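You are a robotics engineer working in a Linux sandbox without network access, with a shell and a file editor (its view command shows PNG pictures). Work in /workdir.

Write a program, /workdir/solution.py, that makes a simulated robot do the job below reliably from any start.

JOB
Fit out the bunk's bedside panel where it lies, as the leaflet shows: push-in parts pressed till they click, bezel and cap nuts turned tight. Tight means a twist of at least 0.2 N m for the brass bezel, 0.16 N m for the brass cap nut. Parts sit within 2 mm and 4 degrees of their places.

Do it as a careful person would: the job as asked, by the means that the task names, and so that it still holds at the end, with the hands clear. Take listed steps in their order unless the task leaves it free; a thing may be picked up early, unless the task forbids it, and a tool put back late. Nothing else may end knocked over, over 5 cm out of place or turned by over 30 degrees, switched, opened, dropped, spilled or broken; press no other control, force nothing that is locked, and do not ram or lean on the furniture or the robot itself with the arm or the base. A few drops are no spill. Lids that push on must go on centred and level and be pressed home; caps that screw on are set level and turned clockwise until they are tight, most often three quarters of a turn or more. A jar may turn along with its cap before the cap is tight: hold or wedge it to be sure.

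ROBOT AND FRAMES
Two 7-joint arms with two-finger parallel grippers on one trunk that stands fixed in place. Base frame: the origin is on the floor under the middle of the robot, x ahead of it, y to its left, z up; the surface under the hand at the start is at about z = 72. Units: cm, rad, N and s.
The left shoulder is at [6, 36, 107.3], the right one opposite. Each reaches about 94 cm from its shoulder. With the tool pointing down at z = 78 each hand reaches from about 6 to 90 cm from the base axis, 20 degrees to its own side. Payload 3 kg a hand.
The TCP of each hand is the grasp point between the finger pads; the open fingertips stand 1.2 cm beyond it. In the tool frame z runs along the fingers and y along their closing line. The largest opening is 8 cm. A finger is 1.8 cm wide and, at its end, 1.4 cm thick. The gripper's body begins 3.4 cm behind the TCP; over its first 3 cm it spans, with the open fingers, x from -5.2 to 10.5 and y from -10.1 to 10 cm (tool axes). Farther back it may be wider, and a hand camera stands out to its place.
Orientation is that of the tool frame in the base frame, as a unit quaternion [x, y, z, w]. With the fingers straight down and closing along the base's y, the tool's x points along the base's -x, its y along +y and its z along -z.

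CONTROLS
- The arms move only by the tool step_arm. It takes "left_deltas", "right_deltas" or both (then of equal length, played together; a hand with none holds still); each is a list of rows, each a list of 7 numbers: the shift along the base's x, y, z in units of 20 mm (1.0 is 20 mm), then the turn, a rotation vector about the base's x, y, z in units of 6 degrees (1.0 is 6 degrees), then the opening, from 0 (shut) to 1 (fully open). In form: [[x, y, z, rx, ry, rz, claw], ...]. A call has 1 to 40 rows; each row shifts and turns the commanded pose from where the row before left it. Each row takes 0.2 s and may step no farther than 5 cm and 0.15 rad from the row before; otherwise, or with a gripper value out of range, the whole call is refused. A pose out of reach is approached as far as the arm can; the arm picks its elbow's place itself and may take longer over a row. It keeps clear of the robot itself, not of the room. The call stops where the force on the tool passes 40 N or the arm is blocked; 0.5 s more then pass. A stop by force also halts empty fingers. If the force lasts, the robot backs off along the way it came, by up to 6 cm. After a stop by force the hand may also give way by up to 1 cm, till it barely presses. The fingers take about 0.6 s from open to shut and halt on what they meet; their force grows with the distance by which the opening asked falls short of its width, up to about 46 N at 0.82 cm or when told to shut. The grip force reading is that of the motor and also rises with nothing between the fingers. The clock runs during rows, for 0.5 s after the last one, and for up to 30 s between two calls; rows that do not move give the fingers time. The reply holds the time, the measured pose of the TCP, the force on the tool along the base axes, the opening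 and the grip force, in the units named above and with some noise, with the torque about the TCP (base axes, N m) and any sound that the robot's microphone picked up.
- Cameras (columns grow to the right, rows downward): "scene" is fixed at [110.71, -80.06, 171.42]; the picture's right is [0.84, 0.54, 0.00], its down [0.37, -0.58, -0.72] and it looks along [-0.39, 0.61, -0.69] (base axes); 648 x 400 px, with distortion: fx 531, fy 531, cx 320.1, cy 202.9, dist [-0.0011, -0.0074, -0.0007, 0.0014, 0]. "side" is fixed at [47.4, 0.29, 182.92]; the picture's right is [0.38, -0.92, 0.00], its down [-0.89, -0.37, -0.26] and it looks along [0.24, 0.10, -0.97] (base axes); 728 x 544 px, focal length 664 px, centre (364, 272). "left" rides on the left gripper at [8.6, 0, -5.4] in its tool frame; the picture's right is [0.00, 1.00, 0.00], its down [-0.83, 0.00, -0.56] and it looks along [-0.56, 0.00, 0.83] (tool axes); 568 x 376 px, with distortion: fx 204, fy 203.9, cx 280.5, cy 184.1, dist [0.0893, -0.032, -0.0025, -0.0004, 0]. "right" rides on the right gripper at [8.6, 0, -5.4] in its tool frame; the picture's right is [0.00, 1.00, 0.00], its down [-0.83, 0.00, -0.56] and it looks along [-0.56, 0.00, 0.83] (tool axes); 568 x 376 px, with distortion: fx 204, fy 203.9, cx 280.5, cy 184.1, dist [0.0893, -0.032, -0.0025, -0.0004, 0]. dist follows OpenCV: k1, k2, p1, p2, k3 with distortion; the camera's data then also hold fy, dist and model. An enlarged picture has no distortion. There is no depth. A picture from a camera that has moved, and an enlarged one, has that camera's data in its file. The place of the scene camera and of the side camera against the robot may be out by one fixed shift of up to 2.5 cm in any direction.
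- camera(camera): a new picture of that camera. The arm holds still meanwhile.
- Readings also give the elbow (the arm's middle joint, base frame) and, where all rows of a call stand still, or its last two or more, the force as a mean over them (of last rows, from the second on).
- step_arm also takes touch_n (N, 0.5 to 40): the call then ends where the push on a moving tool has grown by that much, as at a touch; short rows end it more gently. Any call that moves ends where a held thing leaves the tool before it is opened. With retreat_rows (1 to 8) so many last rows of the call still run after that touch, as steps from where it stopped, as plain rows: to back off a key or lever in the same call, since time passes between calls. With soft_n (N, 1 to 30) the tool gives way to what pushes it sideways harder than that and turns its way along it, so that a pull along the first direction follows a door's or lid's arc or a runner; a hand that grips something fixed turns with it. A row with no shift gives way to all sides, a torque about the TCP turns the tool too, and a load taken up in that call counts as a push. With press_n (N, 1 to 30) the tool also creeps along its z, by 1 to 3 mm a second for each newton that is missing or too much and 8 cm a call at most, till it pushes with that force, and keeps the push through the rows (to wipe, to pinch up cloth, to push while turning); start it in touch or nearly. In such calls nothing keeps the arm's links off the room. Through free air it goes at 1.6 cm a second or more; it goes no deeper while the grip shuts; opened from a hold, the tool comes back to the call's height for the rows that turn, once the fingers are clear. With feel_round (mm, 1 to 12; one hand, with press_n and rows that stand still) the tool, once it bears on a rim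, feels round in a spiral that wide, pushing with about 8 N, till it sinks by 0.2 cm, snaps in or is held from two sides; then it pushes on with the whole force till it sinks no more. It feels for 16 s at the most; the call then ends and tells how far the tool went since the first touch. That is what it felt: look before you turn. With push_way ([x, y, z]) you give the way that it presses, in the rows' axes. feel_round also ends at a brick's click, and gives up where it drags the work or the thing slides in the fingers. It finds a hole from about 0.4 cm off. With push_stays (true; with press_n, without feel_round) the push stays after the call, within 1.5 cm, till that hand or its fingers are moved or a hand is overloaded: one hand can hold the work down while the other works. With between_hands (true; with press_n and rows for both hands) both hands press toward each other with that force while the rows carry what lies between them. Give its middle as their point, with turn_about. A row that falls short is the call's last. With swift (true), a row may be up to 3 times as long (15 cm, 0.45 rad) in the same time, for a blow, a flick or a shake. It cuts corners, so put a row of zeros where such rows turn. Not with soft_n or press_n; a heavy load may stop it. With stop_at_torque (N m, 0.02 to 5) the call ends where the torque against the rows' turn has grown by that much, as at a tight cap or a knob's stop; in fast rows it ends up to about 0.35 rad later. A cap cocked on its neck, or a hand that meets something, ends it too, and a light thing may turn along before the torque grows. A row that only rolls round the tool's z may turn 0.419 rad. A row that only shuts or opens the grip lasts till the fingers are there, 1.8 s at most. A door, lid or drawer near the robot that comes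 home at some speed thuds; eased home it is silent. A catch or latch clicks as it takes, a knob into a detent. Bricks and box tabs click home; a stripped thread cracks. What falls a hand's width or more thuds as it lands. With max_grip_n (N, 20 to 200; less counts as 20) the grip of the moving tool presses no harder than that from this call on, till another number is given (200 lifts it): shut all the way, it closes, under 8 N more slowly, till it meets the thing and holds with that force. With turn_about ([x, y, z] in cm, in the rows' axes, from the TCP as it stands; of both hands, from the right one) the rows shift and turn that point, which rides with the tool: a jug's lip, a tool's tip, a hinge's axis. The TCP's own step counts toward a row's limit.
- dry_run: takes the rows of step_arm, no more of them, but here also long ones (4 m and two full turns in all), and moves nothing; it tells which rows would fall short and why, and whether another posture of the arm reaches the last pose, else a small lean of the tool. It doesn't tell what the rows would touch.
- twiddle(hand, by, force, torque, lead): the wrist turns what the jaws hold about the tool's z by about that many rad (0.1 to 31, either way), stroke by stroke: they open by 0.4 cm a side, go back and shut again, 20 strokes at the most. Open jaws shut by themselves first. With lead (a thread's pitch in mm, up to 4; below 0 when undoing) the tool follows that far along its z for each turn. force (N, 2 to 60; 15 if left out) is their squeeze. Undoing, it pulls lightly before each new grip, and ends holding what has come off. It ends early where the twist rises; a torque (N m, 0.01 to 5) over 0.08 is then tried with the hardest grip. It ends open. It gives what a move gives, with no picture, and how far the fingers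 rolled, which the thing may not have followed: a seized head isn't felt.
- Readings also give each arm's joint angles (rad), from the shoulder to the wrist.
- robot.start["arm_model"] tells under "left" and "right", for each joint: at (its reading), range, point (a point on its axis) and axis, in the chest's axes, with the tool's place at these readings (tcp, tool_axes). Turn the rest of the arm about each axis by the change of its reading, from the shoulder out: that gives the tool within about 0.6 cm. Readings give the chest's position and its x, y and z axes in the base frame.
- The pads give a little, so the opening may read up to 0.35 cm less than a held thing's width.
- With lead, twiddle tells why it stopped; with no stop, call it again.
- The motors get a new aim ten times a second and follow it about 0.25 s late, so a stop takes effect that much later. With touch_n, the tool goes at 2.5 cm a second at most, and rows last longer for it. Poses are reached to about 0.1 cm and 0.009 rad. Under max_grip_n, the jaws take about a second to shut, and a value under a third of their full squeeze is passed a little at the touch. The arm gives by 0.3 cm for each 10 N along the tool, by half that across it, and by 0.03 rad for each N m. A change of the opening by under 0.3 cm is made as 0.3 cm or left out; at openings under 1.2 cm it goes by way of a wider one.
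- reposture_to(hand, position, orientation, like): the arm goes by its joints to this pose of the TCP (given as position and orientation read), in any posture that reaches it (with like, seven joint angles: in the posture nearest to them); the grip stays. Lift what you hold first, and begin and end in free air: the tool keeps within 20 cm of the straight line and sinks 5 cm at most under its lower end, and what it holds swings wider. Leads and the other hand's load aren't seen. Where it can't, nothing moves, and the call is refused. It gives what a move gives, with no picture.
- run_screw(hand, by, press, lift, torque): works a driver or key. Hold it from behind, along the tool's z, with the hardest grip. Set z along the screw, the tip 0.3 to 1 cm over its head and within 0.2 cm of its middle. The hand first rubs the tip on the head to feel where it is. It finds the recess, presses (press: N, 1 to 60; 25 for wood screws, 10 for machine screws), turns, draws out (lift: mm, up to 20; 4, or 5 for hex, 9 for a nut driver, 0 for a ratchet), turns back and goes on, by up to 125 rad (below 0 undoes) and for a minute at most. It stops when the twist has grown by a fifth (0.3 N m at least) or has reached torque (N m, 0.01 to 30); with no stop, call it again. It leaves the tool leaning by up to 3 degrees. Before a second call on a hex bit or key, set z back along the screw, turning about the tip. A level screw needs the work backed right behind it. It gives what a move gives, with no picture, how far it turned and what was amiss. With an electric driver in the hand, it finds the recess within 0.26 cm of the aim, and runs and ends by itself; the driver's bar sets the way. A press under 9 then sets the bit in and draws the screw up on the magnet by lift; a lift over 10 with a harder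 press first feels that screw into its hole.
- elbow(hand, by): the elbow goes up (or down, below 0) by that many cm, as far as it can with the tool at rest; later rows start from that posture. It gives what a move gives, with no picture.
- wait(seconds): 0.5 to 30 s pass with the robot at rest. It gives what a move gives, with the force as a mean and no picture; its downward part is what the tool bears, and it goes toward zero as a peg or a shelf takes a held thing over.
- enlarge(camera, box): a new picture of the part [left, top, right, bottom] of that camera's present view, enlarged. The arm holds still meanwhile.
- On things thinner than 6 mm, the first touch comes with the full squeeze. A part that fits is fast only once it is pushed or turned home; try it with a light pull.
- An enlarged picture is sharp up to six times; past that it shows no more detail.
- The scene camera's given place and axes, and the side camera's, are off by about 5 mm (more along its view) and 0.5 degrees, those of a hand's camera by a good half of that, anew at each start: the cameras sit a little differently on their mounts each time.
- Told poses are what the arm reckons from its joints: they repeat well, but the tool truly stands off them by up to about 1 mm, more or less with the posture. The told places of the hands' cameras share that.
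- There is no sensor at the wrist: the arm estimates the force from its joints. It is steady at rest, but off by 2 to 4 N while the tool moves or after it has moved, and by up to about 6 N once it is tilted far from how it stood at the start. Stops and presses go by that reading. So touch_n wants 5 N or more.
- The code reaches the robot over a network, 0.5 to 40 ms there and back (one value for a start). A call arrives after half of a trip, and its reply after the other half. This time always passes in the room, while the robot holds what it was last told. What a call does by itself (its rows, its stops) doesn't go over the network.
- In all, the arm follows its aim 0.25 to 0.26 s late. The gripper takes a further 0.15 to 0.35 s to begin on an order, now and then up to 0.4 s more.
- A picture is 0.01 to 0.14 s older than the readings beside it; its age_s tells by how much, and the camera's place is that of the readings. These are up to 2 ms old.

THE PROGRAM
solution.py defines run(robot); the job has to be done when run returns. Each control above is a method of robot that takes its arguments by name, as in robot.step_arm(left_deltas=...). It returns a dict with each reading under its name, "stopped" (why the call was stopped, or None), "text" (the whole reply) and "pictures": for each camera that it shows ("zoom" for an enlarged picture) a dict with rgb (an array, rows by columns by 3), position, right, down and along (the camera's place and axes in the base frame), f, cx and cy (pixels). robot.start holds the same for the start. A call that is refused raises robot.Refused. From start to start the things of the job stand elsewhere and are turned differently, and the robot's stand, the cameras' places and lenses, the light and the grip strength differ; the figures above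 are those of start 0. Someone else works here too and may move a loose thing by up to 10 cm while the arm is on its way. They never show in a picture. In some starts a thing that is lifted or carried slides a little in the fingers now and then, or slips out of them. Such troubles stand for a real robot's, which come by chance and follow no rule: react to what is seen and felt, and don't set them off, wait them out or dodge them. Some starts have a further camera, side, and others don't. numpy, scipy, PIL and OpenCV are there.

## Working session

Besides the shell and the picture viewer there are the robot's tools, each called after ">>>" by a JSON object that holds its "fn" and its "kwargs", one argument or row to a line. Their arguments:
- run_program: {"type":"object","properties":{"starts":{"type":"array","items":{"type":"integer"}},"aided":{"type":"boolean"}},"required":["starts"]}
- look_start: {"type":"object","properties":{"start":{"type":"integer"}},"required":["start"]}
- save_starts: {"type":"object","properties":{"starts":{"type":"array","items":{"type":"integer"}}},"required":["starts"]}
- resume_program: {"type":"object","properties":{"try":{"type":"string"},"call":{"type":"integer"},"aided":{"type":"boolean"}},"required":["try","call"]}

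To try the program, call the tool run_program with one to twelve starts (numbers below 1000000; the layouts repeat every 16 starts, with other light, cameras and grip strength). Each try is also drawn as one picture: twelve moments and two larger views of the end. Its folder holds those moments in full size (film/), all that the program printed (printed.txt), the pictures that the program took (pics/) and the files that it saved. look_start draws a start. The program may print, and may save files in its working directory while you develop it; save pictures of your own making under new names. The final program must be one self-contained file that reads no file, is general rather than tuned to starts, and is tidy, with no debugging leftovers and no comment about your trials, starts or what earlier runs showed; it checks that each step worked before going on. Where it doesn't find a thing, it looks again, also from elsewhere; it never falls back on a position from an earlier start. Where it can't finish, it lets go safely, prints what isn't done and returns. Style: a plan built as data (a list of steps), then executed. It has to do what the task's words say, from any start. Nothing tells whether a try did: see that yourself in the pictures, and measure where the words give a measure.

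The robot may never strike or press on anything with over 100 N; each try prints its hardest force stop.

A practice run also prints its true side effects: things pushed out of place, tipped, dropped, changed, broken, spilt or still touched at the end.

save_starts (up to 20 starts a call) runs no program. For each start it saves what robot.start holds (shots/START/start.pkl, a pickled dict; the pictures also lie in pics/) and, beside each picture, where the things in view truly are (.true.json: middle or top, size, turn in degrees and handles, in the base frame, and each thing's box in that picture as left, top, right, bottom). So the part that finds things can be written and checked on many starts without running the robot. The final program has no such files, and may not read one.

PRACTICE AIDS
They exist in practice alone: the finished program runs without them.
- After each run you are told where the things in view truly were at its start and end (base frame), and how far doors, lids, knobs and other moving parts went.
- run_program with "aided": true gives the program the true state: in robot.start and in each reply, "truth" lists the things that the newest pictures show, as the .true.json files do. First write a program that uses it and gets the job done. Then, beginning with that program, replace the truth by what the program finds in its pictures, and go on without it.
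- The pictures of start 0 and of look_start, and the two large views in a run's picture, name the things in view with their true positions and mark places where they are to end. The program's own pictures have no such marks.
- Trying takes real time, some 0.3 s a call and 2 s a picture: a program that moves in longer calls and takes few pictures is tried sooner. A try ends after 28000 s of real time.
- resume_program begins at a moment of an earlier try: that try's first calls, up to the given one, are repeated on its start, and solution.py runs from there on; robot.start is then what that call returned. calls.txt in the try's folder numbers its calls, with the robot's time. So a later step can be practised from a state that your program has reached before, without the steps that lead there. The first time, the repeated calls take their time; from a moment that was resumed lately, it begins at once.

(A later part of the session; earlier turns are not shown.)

```bash
cd /workdir; cat src/e_arm.py src/f_planner.py
```

```text
# ----------------------------------------------------------------- the arms

DOWN = np.diag([-1.0, 1.0, -1.0])
UPPER_ARM, FOREARM, FOREARM_BEND, WRIST_OFFSET, HAND_LENGTH = 32.66, 39.28, 0.212, 8.8, 20.7
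ROLL_MIDDLE, ROLL_RANGE = -0.785, 2.862
OPEN = 8.0


class Trouble(Exception):
    """Something did not go as it was meant to."""


class DeadEnd(Trouble):
    """A trouble that no further attempt will mend."""


def pointing(p, yaw, tilt=0.0):
    """A pose with the fingers down; a tilt above zero lowers the camera's side."""
    return pose(p, turn(Z, yaw) @ turn(Y, -tilt) @ DOWN)


def lean_of(tools):
    return angle_between(tools[..., :3, 2], -Z)


def swing_and_yaw(tool):
    """An orientation as a yaw that is followed by a swing, given as a rotation vector."""
    swing = unit(np.cross(-Z, tool[:3, 2])) * np.radians(lean_of(tool))
    return swing, heading(-Rotation.from_rotvec(-swing).apply(tool[:3, 0]))


def dot(a, b):
    return (a * b).sum(-1, keepdims=True)


@dataclass
class Posture:
    """The arm with its elbow up."""
    slack: np.ndarray   # what is left of its reach
    twist: np.ndarray   # joint 5
    bend: np.ndarray    # joint 6
    roll: np.ndarray    # joint 7, from the middle of its range
    housing: np.ndarray  # points along the axis of joint 6

    @property
    def cost(self):
        room = ROLL_RANGE - abs(self.roll)
        possible = (self.slack > 0.08) & (self.slack < 45) & (room > 0.25) & (self.bend > 0.15) & (abs(self.twist) < 1.9)
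        strain = (0.6 / np.maximum(self.slack + 0.1, 0.1) + np.clip(1 - room / 0.7, 0, 1)
                  + 3 * np.clip(0.5 - self.bend, 0, 1) + 2 * np.clip(abs(self.twist) - 1.3, 0, 1))
        return np.where(possible, strain, np.inf)


class Arm:
    def __init__(self, robot, readings, catches, name):
        self.robot, self.readings, self.catches, self.name = robot, readings, catches, name
        self.side = 1 if name == "left" else -1
        self.shoulder = np.add(readings["chest position"], (6, 36 * self.side, 0))
        self.lens = robot.start["pictures"][name]
        self.told_offset = self.pose[:3, 3] - (camera_pose(self.lens) @ inv(MOUNT))[:3, 3]
        self.mount, self.table_rgb = MOUNT.copy(), None
        self.asked, self.parked = OPEN, False
        self.held, self.grip = None, None  # the part in the hand, and its pose in the tool's frame

    def call(self, control, **arguments):
        reply = getattr(self.robot, control)(**arguments)
        self.readings.update(reply)
        heard = " ".join(re.findall(r"^heard:.*", reply["text"], re.MULTILINE))
        self.catches += [sound != "pop" for sound in re.findall("snap|click|pop", heard)]
        if self.held:
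            self.held.pose = self.pose @ self.grip
        return reply

    def read(self, name):
        return np.array(self.readings[f"{self.name}_{name}"], float)

    @property
    def pose(self):
        return pose(self.read("position"), Rotation.from_quat(self.read("orientation")).as_matrix())

    @property
    def opening(self):
        return float(self.read("gripper_width"))

    @property
    def gripping(self):
        return self.opening > 0.25

    def posture(self, tools):
        x, z = tools[..., :3, 0], tools[..., :3, 2]
        flange = tools[..., :3, 3] - HAND_LENGTH * z - self.shoulder
        forearm = unit(flange * [1, 1, 0])
        for _ in range(6):
            offset = unit(forearm - dot(forearm, z) * z)
            wrist = flange - WRIST_OFFSET * offset
            reach, out = norm(wrist)[..., None], unit(wrist * [1, 1, 0])
            cosine = (FOREARM ** 2 + reach ** 2 - UPPER_ARM ** 2) / (2 * FOREARM * reach)
            slope = np.arcsin(wrist[..., 2:] / reach) - np.arccos(np.clip(cosine, -1, 1)) - FOREARM_BEND
            forearm = np.cos(slope) * out + np.sin(slope) * Z
        level = np.cross(Z, out)
        twist = np.arctan2(dot(z, level), dot(z, np.cross(level, forearm)))
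        roll = -self.side * np.arctan2(dot(x, np.cross(offset, z)), -dot(x, offset))
        roll = np.radians(wrapped(np.degrees(roll - ROLL_MIDDLE)))
        housing = np.stack([self.shoulder + wrist + side * np.cross(offset, z) for side in (-7, 0, 7)], -2)
        return Posture(UPPER_ARM + FOREARM - reach[..., 0], twist[..., 0], np.radians(angle_between(forearm, z)),
                       roll[..., 0], housing)

    def way(self, start, goal, stride=3.5):
        """Poses that lead from one pose to another, with the yaw going the way that the wrist allows."""
        (swing0, yaw0), (swing1, yaw1) = swing_and_yaw(start), swing_and_yaw(goal)
        ends = np.array([start, goal])
        bearings, rolls = heading(ends[:, :3, 3] - self.shoulder), np.degrees(self.posture(ends).roll)
        foreseen = bearings[1] - bearings[0] + self.side * (rolls[1] - rolls[0])
        spin = foreseen + wrapped(yaw1 - yaw0 - foreseen)
        shift, angle = goal[:3, 3] - start[:3, 3], norm(swing1 - swing0) + np.radians(abs(spin))
        rows = int(np.ceil(max(norm(shift) / stride, angle / 0.14, 1)))
        return [pose(start[:3, 3] + t * shift, Rotation.from_rotvec(swing0 + t * (swing1 - swing0)).as_matrix()
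                     @ turn(Z, yaw0 + t * spin) @ DOWN) for t in np.arange(1, rows + 1) / rows]

    def follow(self, poses, opening=None, **options):
        """Moves through poses, one to a row, and gives the robot's reply."""
        self.asked, self.parked = self.asked if opening is None else opening, False
        rows = [[*(b[:3, 3] - a[:3, 3]) / 2, *np.degrees(rotvec(b[:3, :3] @ a[:3, :3].T)) / 6, self.asked / OPEN]
                for a, b in zip([self.pose, *poses], poses)]
        for i in range(0, len(rows), 40):
            reply = self.call("step_arm", **{f"{self.name}_deltas": np.array(rows[i:i + 40]).tolist()}, **options)
            if reply["stopped"]:
                break
        return reply

    def go(self, goal, opening=None, stride=2.0, rest=1, **options):
        """Moves in a straight line."""
        return self.follow(self.way(self.pose, goal, stride) + [goal] * rest, opening, **options)

    def stay(self, rows, opening=None, **options):
        return self.follow([self.pose] * rows, opening, **options)

    def lookout(self, x, y, z, yaw, tilt):
        return pointing((x, y * self.side, z), yaw * self.side, tilt)

    def lookouts(self, spot, z, ways):
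        """Poses over a spot, or as near to it as the arm reaches with ease."""
        out = (spot - self.shoulder) * [1, 1, 0]
        x, y, _ = self.shoulder + unit(out) * min(norm(out), 72)
        return [pointing((x, y, z + higher), heading(out) + self.side * yaw, tilt) for yaw, tilt, higher in ways]

    def picture(self, box):
        box = [int(round(edge)) for edge in box]
        return View(self.call("enlarge", camera=self.name, box=box)["pictures"]["zoom"], self)

    def wide(self):
        return self.picture([0, 0, *self.lens["rgb"].shape[1::-1]])

    def zoom(self, points, margin=0.5):
        """An enlarged picture that holds the points and so many centimetres around them."""
        lens, size = self.lens, np.array(self.lens["rgb"].shape[1::-1])
        P = apply(inv(self.pose @ self.mount), points)
        depth = np.maximum(P[:, 2:], 1.0)
        flat = np.clip(P[:, :2] / depth, -1.3, 1.3)
        r2, (k1, k2) = np.minimum(dot(flat, flat), 2.5), lens["dist"][:2]
        uv = flat * (1 + k1 * r2 + k2 * r2 ** 2) * lens["f"] + [lens["cx"], lens["cy"]]
        reach = margin * lens["f"] / depth
        low, high = np.clip((uv - reach).min(0), 0, size), np.clip((uv + reach).max(0), 0, size)
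        half = size / 2 * np.clip(((high - low) / size).max(), 1 / 6, 1)
        middle = np.clip((low + high) / 2, half, size - half)
        return self.picture([*middle - half, *middle + half])


# -------------------------------------------------------- room for the hand

def ring(r, z):
    return np.array([turn(Z, a) @ (r, 0, z) for a in range(0, 360, 30)])


FINGER_POINTS = np.vstack([grid([-0.9, 0, 0.9], [0, 0.72, 1.45], [1.2]),
                           grid([-0.9, 0.9], [0, 0.72, 1.45], [0.3, -0.6]),
                           grid([-1.1, 0, 1.1], [2.05], [-1.4]), grid([-1.2, 0, 1.2], [1.2, 2.0, 2.7], [-2.3])])
BODY_POINTS = np.vstack([grid([-2, 0, 2], spread(-10, 10, 1.7), [-3.45]),
                         grid([-2.2, 2.2], spread(-10, 10, 2), [-7, -10.5]),
                         grid([-5.2, -3.6], [-1.5, 0, 1.5], [-4.2, -6.3, -8.5]),
                         *[grid([x], [-1.3, 0, 1.3], [z]) for x, z in ((9.64, -4.7), (7.56, -6.1), (11.04, -6.77))],
                         [(4.5, 0, -8.3), (6.5, 0, -7.3)], ring(4.7, -11), ring(4.7, -14), ring(4.7, -17)])
CELL, MAP_CORNER, MAP_CELLS = 0.1, np.array([30.0, -85.0]), np.array([1000, 1700])


def finger_points(tools, widths, gaps):
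    """Points around the room that the fingers sweep between a width and a wider gap."""
    half = np.where(FINGER_POINTS[:, 1] > 0.3, np.reshape(gaps, (-1, 1)), np.reshape(widths, (-1, 1))) / 2
    one = FINGER_POINTS + half[..., None] * Y
    return apply(tools, np.concatenate([one, one * [1, -1, 1]], 1))


def cells_of(P):
    return np.clip(np.rint((P[..., :2] - MAP_CORNER) / CELL).astype(int), 0, MAP_CELLS - 1)


@cache
def tops_of(shape, packed_pose):
    """The cells that a shape covers and its height over each."""
    body = Body("", shape, "", np.frombuffer(packed_pose).reshape(4, 4))
    cells = cells_of(apply(body.pose, shape.corners))
    rows, columns = (np.arange(low, high + 1) for low, high in zip(cells.min(0), cells.max(0)))
    spots = grid(rows, columns, [0]) * CELL + [*MAP_CORNER, 150]
    tops = 150 - body.cast(spots, np.tile(-Z, (len(spots), 1)))
    return np.ix_(rows, columns), tops.reshape(len(rows), len(columns))


class Heights:
    """How high things stand over each spot, with narrow and wide margins around them."""

    def __init__(self, world, but=(), coming=()):
        self.floor = world.table_z
        self.exact = np.full(MAP_CELLS, self.floor, np.float32)
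        for body in [*world.bodies(but), *coming]:
            window, tops = tops_of(body.shape, body.pose.tobytes())
            self.exact[window] = np.maximum(self.exact[window], tops)
        self.tight, self.roomy, self.wide = (cv2.dilate(self.exact, np.ones((n, n), np.uint8)) for n in (3, 15, 81))

    @staticmethod
    def over(tops, P):
        cells = cells_of(P)
        return P[..., 2] - tops[cells[..., 0], cells[..., 1]]

    def room(self, arm, tools, widths, gaps):
        """How far each tool could sink before it comes too near to something, and what crowding costs."""
        fingers, body = finger_points(tools, widths, gaps), apply(tools, BODY_POINTS)
        tips = self.over(self.tight, fingers).min(1)
        hand = np.minimum(self.over(self.roomy, body).min(1),
                          self.over(self.wide, arm.posture(tools).housing).min(1) - 5.6)
        beside = self.over(self.roomy, fingers).min(1) < np.minimum(tips, 0.3) - 0.1
        crowding = 0.8 * beside + 0.5 * np.clip((0.3 - tips) / 0.2, 0, 1) + 2 * np.clip((0.8 - hand) / 0.55, 0, 1)
        return np.minimum(tips - 0.1, hand - 0.25), crowding

    def hidden(self, tools, spot):
        """Whether something stands between the hand's camera and a spot."""
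        eyes = apply(tools, MOUNT[:3, 3])[:, None]
        return self.over(self.tight, spot + spread(0.15, 0.9, 0.07)[:, None] * (eyes - spot)).min(1) < 0

    def cruise(self, arm, way):
        """The height at which the TCP has to go for the hand and what it holds to clear all along a way."""
        tools = np.array(way)
        points = [finger_points(tools, 0, OPEN), finger_points(tools, 0, arm.opening), apply(tools, BODY_POINTS)]
        if arm.held:
            points.append(apply(tools @ arm.grip, arm.held.shape.hull))
        P = np.concatenate(points, 1)
        near = cv2.dilate(self.roomy, np.ones((21, 21), np.uint8))
        room = np.minimum(self.over(near, P).min(1) - 1.2, P[..., 2].min(1) - self.floor - 4.3)
        return np.where(room < 0, tools[:, 2, 3] - room, 0).max()


# ------------------------------------------------------------------- grasps

@dataclass
class Grasps:
    tools: np.ndarray   # in the part's frame
    widths: np.ndarray
    gaps: np.ndarray    # the opening with which the fingers come and go
    costs: np.ndarray


class Contact:
    """How the pads of many tools meet a shape when they close on it from a gap."""

    def __init__(self, shape, tools, gap=OPEN, spacing=0.3):
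        pad = grid(spread(-0.85, 0.85, spacing), [0], spread(-0.55, 1.15, spacing))
        lines = np.repeat(tools[:, :3, 1], len(pad), 0)
        depths = [shape.cast(apply(tools, pad + side * gap / 2 * Y).reshape(-1, 3), -side * lines) for side in (1, -1)]
        faces = gap / 2 - np.minimum(depths, 99).reshape(2, len(tools), len(pad))
        outer = faces.max(2)
        touches = faces > outer[..., None] - 0.06
        spots = (touches[..., None] * pad).sum(2) / touches.sum(2)[..., None]
        radii = touches * norm(pad - spots[:, :, None])
        self.tools, self.widths = tools.copy(), outer.sum(0)
        self.tools[:, :3, 3] += tools[:, :3, 1] * (outer[0] - outer[1])[:, None] / 2
        self.spot, self.skew = spots.mean(0), norm(spots[0] - spots[1])
        self.span, self.moment = radii.max(2).min(0), radii.mean(2).min(0)
        self.hull = apply(np.linalg.inv(self.tools), shape.hull)

    @property
    def sound(self):
        """Whether the pads have a hold and no other part of the hand is in the way."""
        hull = self.hull
        by_finger = hull * [1, 0, 1] + (np.abs(hull) - self.widths[:, None, None] / 2) * Y
        clear = (PALM.distance(hull).min(1) > 0.25) & (norm(hull - MOUNT[:3, 3]).min(1) > 3.0)
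        for link, T in FINGER[1:]:
            clear &= link.distance(apply(inv(T), by_finger)).min(1) > 0
        return clear & (self.widths > 0.4) & (self.widths < OPEN - 0.7) & (self.span > 0.22)

    @property
    def costs(self):
        return 0.5 / (0.25 + self.span) + 0.05 / (0.03 + self.moment) + abs(self.spot[:, 0])


def pinch_grasps(shape, axis, points, web=None):
    """The grasps that close along one axis of a shape, from all round that axis."""
    tools = np.array([pose(p, np.array([np.cross(y, z), y, z]).T) for p in points for y in (axis, -axis)
                      for z in (turn(axis, a) @ np.roll(axis, 1) for a in range(0, 360, 15))])
    contact = Contact(shape, tools, 2.0 if web else OPEN)
    tools, widths, sound = contact.tools, contact.widths, contact.sound & (contact.skew < 0.1)
    gaps = np.minimum(widths + web if web else np.full(len(tools), np.ptp(shape.hull @ axis) + 1.0), OPEN)
    if web:
        sound &= shape.distance(finger_points(tools, gaps, gaps)).min(1) > 0
    lever = norm(np.cross(shape.middle - apply(tools, contact.spot[:, None])[:, 0], tools[:, :3, 1]))
    out_of_sight = np.maximum(contact.hull[..., 0].max(1) - 8.5, 0)
    costs = contact.costs + 0.15 * lever + 0.6 * out_of_sight + 3.0 * bool(web)
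    return [values[sound] for values in (tools, widths, gaps, costs)]


@cache
def grasps_of(kind):
    pinches = [pinch_grasps(kind.shape, *pinch) for pinch in kind.pinches]
    return Grasps(*(np.concatenate(values) for values in zip(*pinches)))


def rough_grasps(part, arms, heights):
    """Grasps for a part at the end of the reach or in a corner: on whatever edges and faces the pads can meet."""
    arm = min(arms, key=lambda arm: norm(arm.shoulder - part.middle))
    points, tools = apply(part.pose, part.shape.hull), []
    far = norm(arm.shoulder - part.middle) > 85
    bearings = heading(part.middle - arm.shoulder) + (spread(-60, 60, 6) if far else spread(-180, 174, 6))
    for bearing, lean, side in itertools.product(bearings, spread(0, 45, 4) if far else (0, 15, 30), (1, -1)):
        own = points @ turn(Z, bearing)
        (near, right, low), (beyond, left, top) = own.min(0), own.max(0)
        if left - right < OPEN - 0.5:
            spots = grid(spread(near, beyond, max(0.35, (beyond - near) / 14)), [(left + right) / 2],
                         spread(low + 1.4, top + 1.1, 0.3)) @ turn(Z, bearing).T
            tools += [pointing(p, bearing + 90 - 90 * side, side * lean) for p in spots]
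    tools = np.reshape(tools, (-1, 4, 4))
    tools = tools[np.isfinite(arm.posture(tools).cost)]
    tools = tools[::len(tools) // 12000 + 1]
    extents = np.ptp(tools[:, :3, 1] @ points.T, axis=1)
    tools = tools[heights.room(arm, tools, extents, extents + 1)[0] > 0]
    contact = Contact(part.shape, inv(part.pose) @ tools[::len(tools) // 2500 + 1], spacing=0.15)
    extents = np.ptp(contact.hull[..., 1], axis=1)
    short, skew = 1 - contact.widths / extents, contact.skew / extents
    sound = contact.sound & (short < 0.06) & (skew < 0.4)
    costs = contact.costs + 30 * short + 3 * skew + 0.3 * abs(contact.hull[..., 0].mean(1))
    best = np.argsort(np.where(sound, costs, np.inf))[:min(sound.sum(), 500)]
    return Grasps(contact.tools[best], contact.widths[best], np.minimum(extents[best] + 1, OPEN), costs[best])


# ---------------------------------------------------------- planning a move

SPINS = np.array([placed(yaw=yaw) for yaw in range(0, 360, 15)])
SPOTS = np.vstack([grid([-9.0, -1.5, 9.0], [-16, -8, 0.5, 8, 16], [0]),
                   grid([-14, -6], [-38, -29, 29, 38], [-PANEL_HEIGHT])])
MOVE_COST = 4.0


@dataclass
class Place:
    """Where a part lies or can be put."""
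    pose: np.ndarray
    cost: float = 0.0
    host: Body = None       # what it goes into
    travel: float = 0.0     # how far it goes into that
    hold: float = 0.0       # how far it has to be in before it may be let go
    step: Step = None       # the step of the plan, if this is its seat

    def poses(self, kind):
        """The poses that all come to the same here."""
        alike = [pose(R=R) for R in kind.alike] if self.step else []
        return self.pose @ (SPINS if kind.round else np.array([np.eye(4), *alike]))


@dataclass
class Move:
    arm: Arm
    grasp: np.ndarray   # the tool's pose in the part's frame
    width: float
    gap: float
    place: Place
    goal: np.ndarray    # the part's pose there
    cost: float
    rough: bool         # whether the part may turn as the fingers close
    start: np.ndarray = None  # the part's pose when it was taken up


class Planner:
    """Finds the cheapest series of moves that brings a part to its seat, with room for what is coming."""

    def __init__(self, world, arms, part, step, coming=()):
        self.world, self.arms, self.part, self.kind = world, arms, part, part.kind
        self.grasps, self.heights = grasps_of(part.kind), Heights(world, [part], coming)
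        self.seat = Place(world.panel.pose @ step.seat, 0.0, world.panel, step.travel, step.hold, step)

    def rate(self, place, grasps, heights):
        """For each arm and grasp: what it costs to hold the part so at a place, and the tool's pose for that."""
        step, tools = place.step, place.poses(self.kind)[:, None] @ grasps.tools
        leans = lean_of(tools)
        most = 61 if step is None else 1 if step.how == "screw" else 46
        spare = place.travel - place.hold if step and step.how != "screw" else 0
        foot = place.pose[:3, 3] + place.travel * Z if place.host else apply(place.pose, self.kind.shape.middle)
        costs = np.full((len(self.arms), *leans.shape), np.inf)
        for a, arm in enumerate(self.arms):
            k, g = np.nonzero((leans < most) & (abs(tools[..., 2, 1]) < 0.2))
            strain = arm.posture(tools[k, g]).cost
            k, g, strain = (values[np.isfinite(strain)] for values in (k, g, strain))
            if len(k):
                room, crowding = heights.room(arm, tools[k, g], grasps.widths[g], grasps.gaps[g])
                blind = heights.hidden(pose((place.travel + 2) * Z) @ tools[k, g], foot + 0.3 * Z)
                sight = np.array([leans[k, g], np.maximum(-tools[k, g, 2, 0], 0), blind]).T @ (
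                    (0.17, 4, 3) if step else (0.015, 0.5, 1.5))
                short = (room < 0) * (1 - 0.5 * room)
                turning = (8 * norm(grasps.tools[g, :2, 3]) + 2 * strain) * bool(step and step.how == "screw")
                costs[a, k, g] = np.where(room < -spare, np.inf, strain + crowding + sight + short + turning)
        return costs.min(1), tools[costs.argmin(1), np.arange(len(grasps.tools))]

    def stations(self, rests):
        """The places where the part can be put down to be gripped anew."""
        kind, heights, places = self.kind, self.heights, []
        for rest, spot in itertools.product(rests, SPOTS):
            hull = apply(rest, kind.shape.hull)
            feet, on_end = hull[hull[:, 2] < 0.06], abs(rest[2, 2]) > 0.9
            steady = np.ptp(feet[:, :2], axis=0).max() > 0.4 * hull[:, 2].max()
            for yaw in [] if not steady else [0] if kind.round and on_end else range(0, 360, 30):
                T = self.world.panel.pose @ placed(*spot, yaw)
                borne = (np.abs(heights.over(heights.exact, apply(T, feet))) < 0.1).mean() > 0.95
                if borne and heights.over(heights.roomy, apply(T, hull)).min() > -0.05 and self.on_table(T, hull):
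                    places.append(Place(T @ rest, 1.5 * (kind.round and not on_end)))
        if self.part.name == "peg":
            block = self.world.block
            places += [Place(block.pose @ placed(0, y, 0.4), 0.0, block, 1.4, 1.2) for y in (-2.4, 2.4)]
        return places

    def on_table(self, T, hull):
        return apply(inv(self.world.panel.pose) @ T, hull)[:, 0].min() > -18.5

    def routes(self, rests):
        """Places to go to, each with the least cost of the moves that are still needed from there."""
        places = [self.seat, *self.stations(rests)]
        holds = np.array([self.rate(place, self.grasps, self.heights)[0] for place in places])
        costs, onward = [place.cost for place in places], np.r_[0, np.full(len(places) - 1, np.inf)]
        for _ in range(4):
            ends = (holds + (onward + costs)[:, None, None]).min(0) + self.grasps.costs + MOVE_COST
            onward[1:] = (holds[1:] + ends).min((1, 2))
        return sorted(((cost, place) for cost, place in zip(onward + costs, places) if np.isfinite(cost)),
                      key=lambda route: route[0])

    def can_grip(self):
        return np.isfinite(self.rate(Place(self.part.pose), self.grasps, self.heights)[0]).any()

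    def best_move(self, routes, grasps, heights):
        part, best = self.part, None
        picks, pick_tools = self.rate(Place(part.pose), grasps, heights)
        for tool in part.failures:
            picks += 3.0 * (np.abs(pick_tools - tool).max((2, 3)) < 0.3)
        picks += grasps.costs + MOVE_COST
        for onward, place in routes:
            if onward + picks.min() >= (best.cost if best else np.inf):
                break
            holds, tools = self.rate(place, grasps, self.heights)
            a, g = np.unravel_index((picks + holds).argmin(), picks.shape)
            cost, grasp = picks[a, g] + holds[a, g] + onward, inv(part.pose) @ pick_tools[a, g]
            if cost < (best.cost if best else np.inf):
                best = Move(self.arms[a], grasp, grasps.widths[g], grasps.gaps[g], place, tools[a, g] @ inv(grasp),
                            cost, grasps is not self.grasps)
        return best

    def somewhere(self, move):
        """A move that puts the part down from the grip in which it is held."""
        grasp = inv(move.arm.grip)
        grasps = Grasps(grasp[None], np.array([move.width]), np.array([move.gap]), np.zeros(1))
        a, moves = self.arms.index(move.arm), []
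        for place in self.stations(self.kind.rests):
            holds, tools = self.rate(place, grasps, self.heights)
            cost = holds[a, 0] + place.cost + 0.05 * norm(place.pose[:3, 3] - self.part.middle)
            if np.isfinite(cost) and not place.host:
                moves.append(Move(move.arm, grasp, move.width, move.gap, place, tools[a, 0] @ inv(grasp), cost, True))
        back = Move(move.arm, grasp, move.width, move.gap, Place(move.start), move.start, 0.0, True, move.start)
        return min(moves, key=lambda move: move.cost, default=back)

    def plan(self, aside=False):
        """The move to make next, or None if the part cannot be brought to its seat."""
        kind, up = self.kind, self.part.pose[2, :3]
        heights = Heights(self.world, [self.part]) if aside else self.heights
        direct = None if aside else self.best_move([(0, self.seat)], self.grasps, heights)
        if direct and direct.cost < 9.5:
            return direct

        def as_it_lies(T):
            return T[2, :3] @ up > 0.9 or kind.round and abs(T[2, 2] - up[2]) < 0.2

        for rests in ([rest for rest in kind.rests if rest[2, 2] > 0.99 or as_it_lies(rest)], kind.rests):
            routes = [(cost, place) for cost, place in self.routes(rests) if not (aside and place.step)]
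            move = self.best_move(routes, self.grasps, heights)
            if routes and (move is None or move.arm.posture(self.part.pose @ move.grasp).slack < 0.5):
                rough = rough_grasps(self.part, self.arms, heights)
                level = [(cost, place) for cost, place in routes if not place.host and as_it_lies(place.pose)]
                moves = [move, self.best_move(level, rough, heights) if len(rough.tools) else None]
                move = min(filter(None, moves), key=lambda move: move.cost, default=None)
            if move:
                return move
        return None
```

```bash
cd /workdir; cat src/g_bench.py src/h_hands.py
```

```text
# ------------------------------------------------- going about and looking

# Where a hand looks from: x, y towards its own side, z, its yaw towards its own side, and its tilt.
OVERVIEW = [(70, 45, 100, 0, -15), (70, 20, 100, 0, -15)]
LOOKOUTS = [OVERVIEW + [(68, -2, 98, 0, -15)],
            [(74, 8, 93, -90, -15), (74, 35, 93, -90, -15), (60, 60, 96, 0, -15)],
            [(58, 30, 92, 0, -15), (58, 2, 92, 0, -15), (72, 20, 95, 90, -20)]]
# How a hand looks at a spot: its yaw from the shoulder's bearing towards its own side, its tilt, and how much higher.
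CLOSE_LOOKS = [(0, -15, 0), (-80, -10, 0), (70, -10, 0)]
ALL_ROUND = [(70, 15, 2), (0, -15, 6), (-60, 10, 0), (-125, -10, 4)]


class Bench:
    """The two arms and what they know of the things before them."""

    def __init__(self, robot):
        readings = dict(robot.start)
        self.catches = []  # for each catch that was heard lately: whether it took or let go
        self.arms = [Arm(robot, readings, self.catches, name) for name in ("left", "right")]
        self.world = World()
        self.unfinished = None  # the part and the move that a trouble has broken off

    def travel(self, arm, goal, opening=None):
        """Goes up, over and down to a pose, once the other arm is out of the way."""
        for other in self.arms:
            if other is not arm and not other.parked:
                self.park(other)
        self.cross(arm, goal, opening)

    def cross(self, arm, goal, opening=None):
        start = arm.pose
        level = Heights(self.world, [arm.held]).cruise(arm, arm.way(start, goal, 1.5))
        up, over = (raised(T, max(level - T[2, 3], 0)) for T in (start, goal))
        for stop, gap in ((up, None), (over, opening), (goal, opening)):
            if norm(stop[:3, 3] - arm.pose[:3, 3]) > 0.15 or stop is over:
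                self.reach(arm, stop, gap)

    @staticmethod
    def reach(arm, goal, opening=None):
        """Moves straight to a pose in free air and makes sure that it got there."""
        for _ in range(2):
            reply = arm.go(goal, opening, stride=3.0 if arm.held else 4.0)
            off = inv(goal) @ arm.pose
            if reply["stopped"]:
                raise Trouble(f"the {arm.name} arm was stopped: {reply['stopped']}")
            if norm(off[:3, 3]) < 0.5 and norm(rotvec(off[:3, :3])) < 0.05:
                return
        raise Trouble(f"the {arm.name} arm fell short of a pose")

    def park(self, arm):
        self.cross(arm, pointing((45, 52 * arm.side, 100), -30 * arm.side), None if arm.held else OPEN)
        arm.parked = True

    def nearest_arm(self, spot):
        return min(self.arms, key=lambda arm: norm(arm.shoulder - spot))

    @property
    def busy_first(self):
        return sorted(self.arms, key=lambda arm: arm.parked)

    def look_from(self, arm, lookout):
        self.travel(arm, lookout, OPEN)
        return arm.wide()

    def survey(self):
        """Finds the panel, gauges the cameras on it, and finds everything else."""
        world, views = self.world, []
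        for arm in self.arms:
            views += [self.look_from(arm, arm.lookout(*at)) for at in OVERVIEW]
            table = grid(spread(55, 90, 1), arm.side * spread(10, 60, 1), [world.table_z])
            seen = views[-2].project(table[views[-2].sees(table, [])])
            arm.table_rgb = np.median(sample(views[-2].levels[0], seen[None])[0], 0)
        inner = views[1::2]
        world.set_panel(self.find_fixture(inner, world.panel, PANEL_HEIGHT, (64, 80), (-28, 28), 30))
        gauged = {arm: self.gauge_camera(arm, [view for view in views if view.arm is arm]) for arm in self.arms[::-1]}
        twist = sum(twist for twist, _ in gauged.values()) / 2
        world.set_panel(world.panel.pose @ motion(twist))
        views = [view for _, own in gauged.values() for view in own]
        y = world.panel.pose[1, 3]
        for body, xs, ys, most in ((world.leaflet, (86, 106), (y - 14, y + 14), 27),
                                   (world.rack, (64, 90), (y + 24, y + 44), 15),
                                   (world.block, (64, 90), (y - 44, y - 22), 15)):
            body.pose = self.find_fixture(views, body, 0, xs, ys, most)
        for name, slot in RACK_SLOTS.items():
            world.loose(name)[0].pose = world.rack.pose @ slot
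        for arm in self.arms:
            for at in OVERVIEW[::-1]:
                self.take_stock(self.look_from(arm, arm.lookout(*at)), steepest=50)

    def find_fixture(self, views, body, z, xs, ys, most_yaw):
        """Searches a region of the table for a large thing, by its colour and then by its edges."""
        world, spot = self.world, np.array([np.mean(xs), np.mean(ys), self.world.table_z])
        views = sorted(views, key=lambda view: norm(view.project(spot) - view.centre))[:4]
        scans = [Scan(view, world) for view in views]
        found = body.at(find_large(scans, body, world.table_z + z, xs, ys, (-most_yaw, most_yaw)))
        return settle_lying(views, found, world.bodies(), 0.5, 2.0, 0.02, 0.02).move @ found.pose

    def gauge_camera(self, arm, views):
        """Fits a camera's mount to views of the panel from all round; gives the panel's correction and the views."""
        panel = self.world.panel
        lookouts = arm.lookouts(panel.pose[:3, 3] - 2 * X, panel.pose[2, 3] + 15, ALL_ROUND)
        views = views + [self.look_from(arm, at) for at in lookouts]
        seen = panel.at(panel.pose)
        for _ in range(2):
            sigma = np.r_[twist_spread(0.5, (0.02, 0.02, 1)), twist_spread(0.25, 0.3)]
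            fit = Fitter(views, [seen], [], seen.pose, sigma).best()
            seen.pose, arm.mount = fit.move @ seen.pose, arm.mount @ motion(fit.twist[6:])
        if fit.quality < 0.5:
            raise Trouble("the panel was not found")
        change = inv(panel.pose) @ seen.pose
        return np.r_[change[:3, 3], rotvec(change[:3, :3])], views

    def take_stock(self, view, steepest=70):
        """Forgets the parts that a wide view shows to be gone, and looks closely at what it cannot explain."""
        world, arm = self.world, view.arm
        scan = Scan(view, world)
        for part in world.loose():
            if part.pose is not None and part is not arm.held and scan.shows(part) is False:
                part.forget()
        tried = []
        while missing := [part for part in world.loose() if part.pose is None]:
            blobs = [blob for blob in Scan(view, world).blobs({part.colour for part in missing})
                     if angle_between(blob.middle - view.eye, -Z) < steepest
                     and all(hue != blob.hue or norm(blob.middle - spot) > 1.5 for hue, spot in tried)]
            if not blobs:
                break
            tried.append((blobs[0].hue, blobs[0].middle))
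            close = Scan(arm.zoom(blobs[0].behind, 1.5), world)
            blob = min((blob for blob in close.blobs({part.colour for part in missing}) if blob.hue == blobs[0].hue),
                       key=lambda blob: norm(blob.middle - blobs[0].middle) - np.sqrt(blob.area), default=None)
            match = blob and identify(close, blob, {part.name for part in world.loose()})
            for part in [part for part in missing if match and match.good and part.name == match.name][:1]:
                part.pose = match.pose

    def find(self, name):
        """The loose parts of that name; if none is known, looks round where one was, and then all over the table."""
        parts = self.world.loose(name)
        lookouts = [(arm, at) for part in parts if part.last_seen is not None
                    for arm in [self.nearest_arm(part.last_seen)] for at in arm.lookouts(part.last_seen, 93, CLOSE_LOOKS)]
        lookouts += [(arm, arm.lookout(*at)) for group in LOOKOUTS for arm in self.busy_first for at in group]
        for arm, at in lookouts:
            if all(part.pose is None for part in parts):
                self.take_stock(self.look_from(arm, at))
        if all(part.pose is None for part in parts):
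            raise Trouble(f"the {name} is nowhere to be seen")
        return [part for part in parts if part.pose is not None]


# ---------------------------------------------------- taking up and carrying

class Hands(Bench):
    """Takes parts up, brings them over their places and lets them go."""

    def sight(self, arm, part, shift, degrees):
        """Corrects the pose of a lying part from close by, and makes sure that it lies the way it was thought to."""
        view = arm.zoom(apply(part.pose, part.shape.corners), 2 * shift + 0.4)
        others = self.world.bodies([part])
        fit = settle_lying([view], part, others, shift, degrees)
        part.pose = fit.move @ part.pose
        if fit.quality < 0.35 or Scan(view, self.world, [part]).shows(part) is False:
            raise Trouble(f"the {part.name} is not where it was")
        if part.kind.mistakes:
            middle = pose(part.shape.middle)
            poses = [part.pose @ middle @ pose(R=R) @ inv(middle) for R in part.kind.mistakes]
            fits = [settle_lying([view], part.at(T), others, 0.06, 0.5) for T in poses]
            part.doubts += np.array([other.evidence - fit.evidence for other in fits]) / view.scale(part.middle)
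            if part.doubts.max() > 1.0:
                likelier = part.doubts.argmax()
                part.pose, part.doubts = fits[likelier].move @ poses[likelier], 0.0
                return False
        return True

    def pick(self, part, move):
        """Takes a part up; gives False if it turns out to lie another way."""
        arm = move.arm
        self.travel(arm, raised(part.pose @ move.grasp, 7), OPEN)
        if not self.sight(arm, part, 0.25, 3.0):
            return False
        tool = part.pose @ move.grasp
        above = min(depth_below(part, tool, move.gap), 4.5)
        self.reach(arm, raised(tool, above + 0.7), move.gap)
        if not self.sight(arm, part, 0.08, 1.0):
            return False
        tool = part.pose @ move.grasp
        self.reach(arm, raised(tool, above + 0.3))
        part.failures.append(tool)
        arm.go(tool, stride=0.8, touch_n=10)
        if norm(arm.pose[:3, 3] - tool[:3, 3]) > 0.15:
            arm.go(tool, touch_n=10)
        off = apply(inv(tool), arm.pose[:3, 3])
        if norm(off) > 0.3:
            raise Trouble(f"the fingers met something beside the {part.name}")
        arm.stay(4, 0.0)
        if not -0.5 < arm.opening - move.width < 0.3:
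            raise Trouble(f"the {part.name} was not gripped")
        arm.held, arm.grip, move.start = part, shifted(inv(move.grasp), off * [-1, 0, -1]), part.pose
        if move.place.host and norm((move.goal - part.pose)[:2, 3]) < 1:
            self.draw_out(arm, move)
        self.reach(arm, raised(arm.pose, 2.5))
        part.failures.pop()
        return True

    def draw_out(self, arm, move):
        """Takes the held part out of its hole again, with too light a pull to lift the panel."""
        part, free = arm.held, raised(arm.pose, move.place.travel)
        if all(arm.go(free, stride=0.3, touch_n=7)["stopped"] for _ in range(2)):
            self.let_go(arm, part, move.gap)
            raise DeadEnd(f"the {part.name} is stuck")

    def check_grip(self, arm, view):
        """Corrects the pose of the held part in the hand, in which it may have slid."""
        part, others = arm.held, self.world.bodies([arm.held])
        firm, slid = (Fitter([view], [part], others, arm.pose @ pose(0.5 * Z), twist_spread(*sigma)).best()
                      for sigma in (((0.08, 0.04, 0.06), (0.4, 0.6, 0.4)), ((0.3, 0.04, 0.3), (0.5, 7, 0.5))))
        fit = slid if slid.evidence > firm.evidence + 0.15 * firm.length else firm
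        if fit.quality < 0.3:
            raise Trouble(f"the {part.name} does not sit in the fingers as it should")
        part.pose = fit.move @ part.pose
        arm.grip = inv(arm.pose) @ part.pose

    def check_place(self, view, host, spot, doubt, since=np.eye(4)):
        """The motion that takes a host, with the parts fitted to it, to where a view shows it near a spot."""
        world = self.world
        hosts = [host] + [part for part in world.parts if part.fitted and host is world.panel]
        sigma = twist_spread((doubt, doubt, 0.01), (0.02, 0.02, 0.3))
        seen = [body.at(since @ body.pose) for body in hosts]
        return Fitter([view], seen, world.bodies(hosts), pose(spot), sigma).best().move @ since

    def line_up(self, arm, move):
        """Brings the held part just over its hole, by pictures that show both; gives the part's goal."""
        part, place, correction = arm.held, move.place, np.eye(4)
        self.travel(arm, raised(move.goal, place.travel + 2.5) @ inv(arm.grip))
        for height, doubt in ((0.6, 0.15), (0.3, 0.06)):
            corners = [apply(T, part.shape.corners) for T in (part.pose, raised(move.goal, place.travel - 1))]
            view = arm.zoom(np.vstack(corners), 0.7)
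            self.check_grip(arm, view)
            correction = self.check_place(view, place.host, move.goal[:3, 3], doubt, correction)
            self.reach(arm, raised(correction @ move.goal, place.travel + height) @ inv(arm.grip))
        return correction @ move.goal

    def let_go(self, arm, part, gap):
        """Opens the fingers and draws them off straight up."""
        arm.held = None
        arm.stay(3, gap)
        self.reach(arm, raised(arm.pose, depth_below(part, arm.pose, gap) + 1.2))

    def put_down(self, arm, move):
        """Sets the held part on a level surface."""
        part = arm.held
        self.travel(arm, raised(move.goal, 1.5) @ inv(arm.grip))
        if not move.rough:
            self.check_grip(arm, arm.zoom(apply(part.pose, part.shape.corners), 0.9))
        tool = move.goal @ inv(arm.grip)
        self.reach(arm, raised(tool, 0.7))
        arm.go(raised(tool, -0.2), stride=0.3, touch_n=7)
        if arm.pose[2, 3] > tool[2, 3] + 0.15:
            arm.go(raised(tool, -0.1), stride=0.3, touch_n=7)
        part.pose = shifted(move.goal, (part.middle - apply(move.goal, part.shape.middle)) * [1, 1, 0])
        arm.grip = inv(arm.pose) @ part.pose
        self.let_go(arm, part, move.gap)


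def depth_below(part, tool, gap):
    """How far the fingertips reach down past the top of a part."""
    return max(apply(part.pose, part.shape.hull)[:, 2].max() - finger_points(tool[None], 0, gap)[0, :, 2].min(), 0)
```

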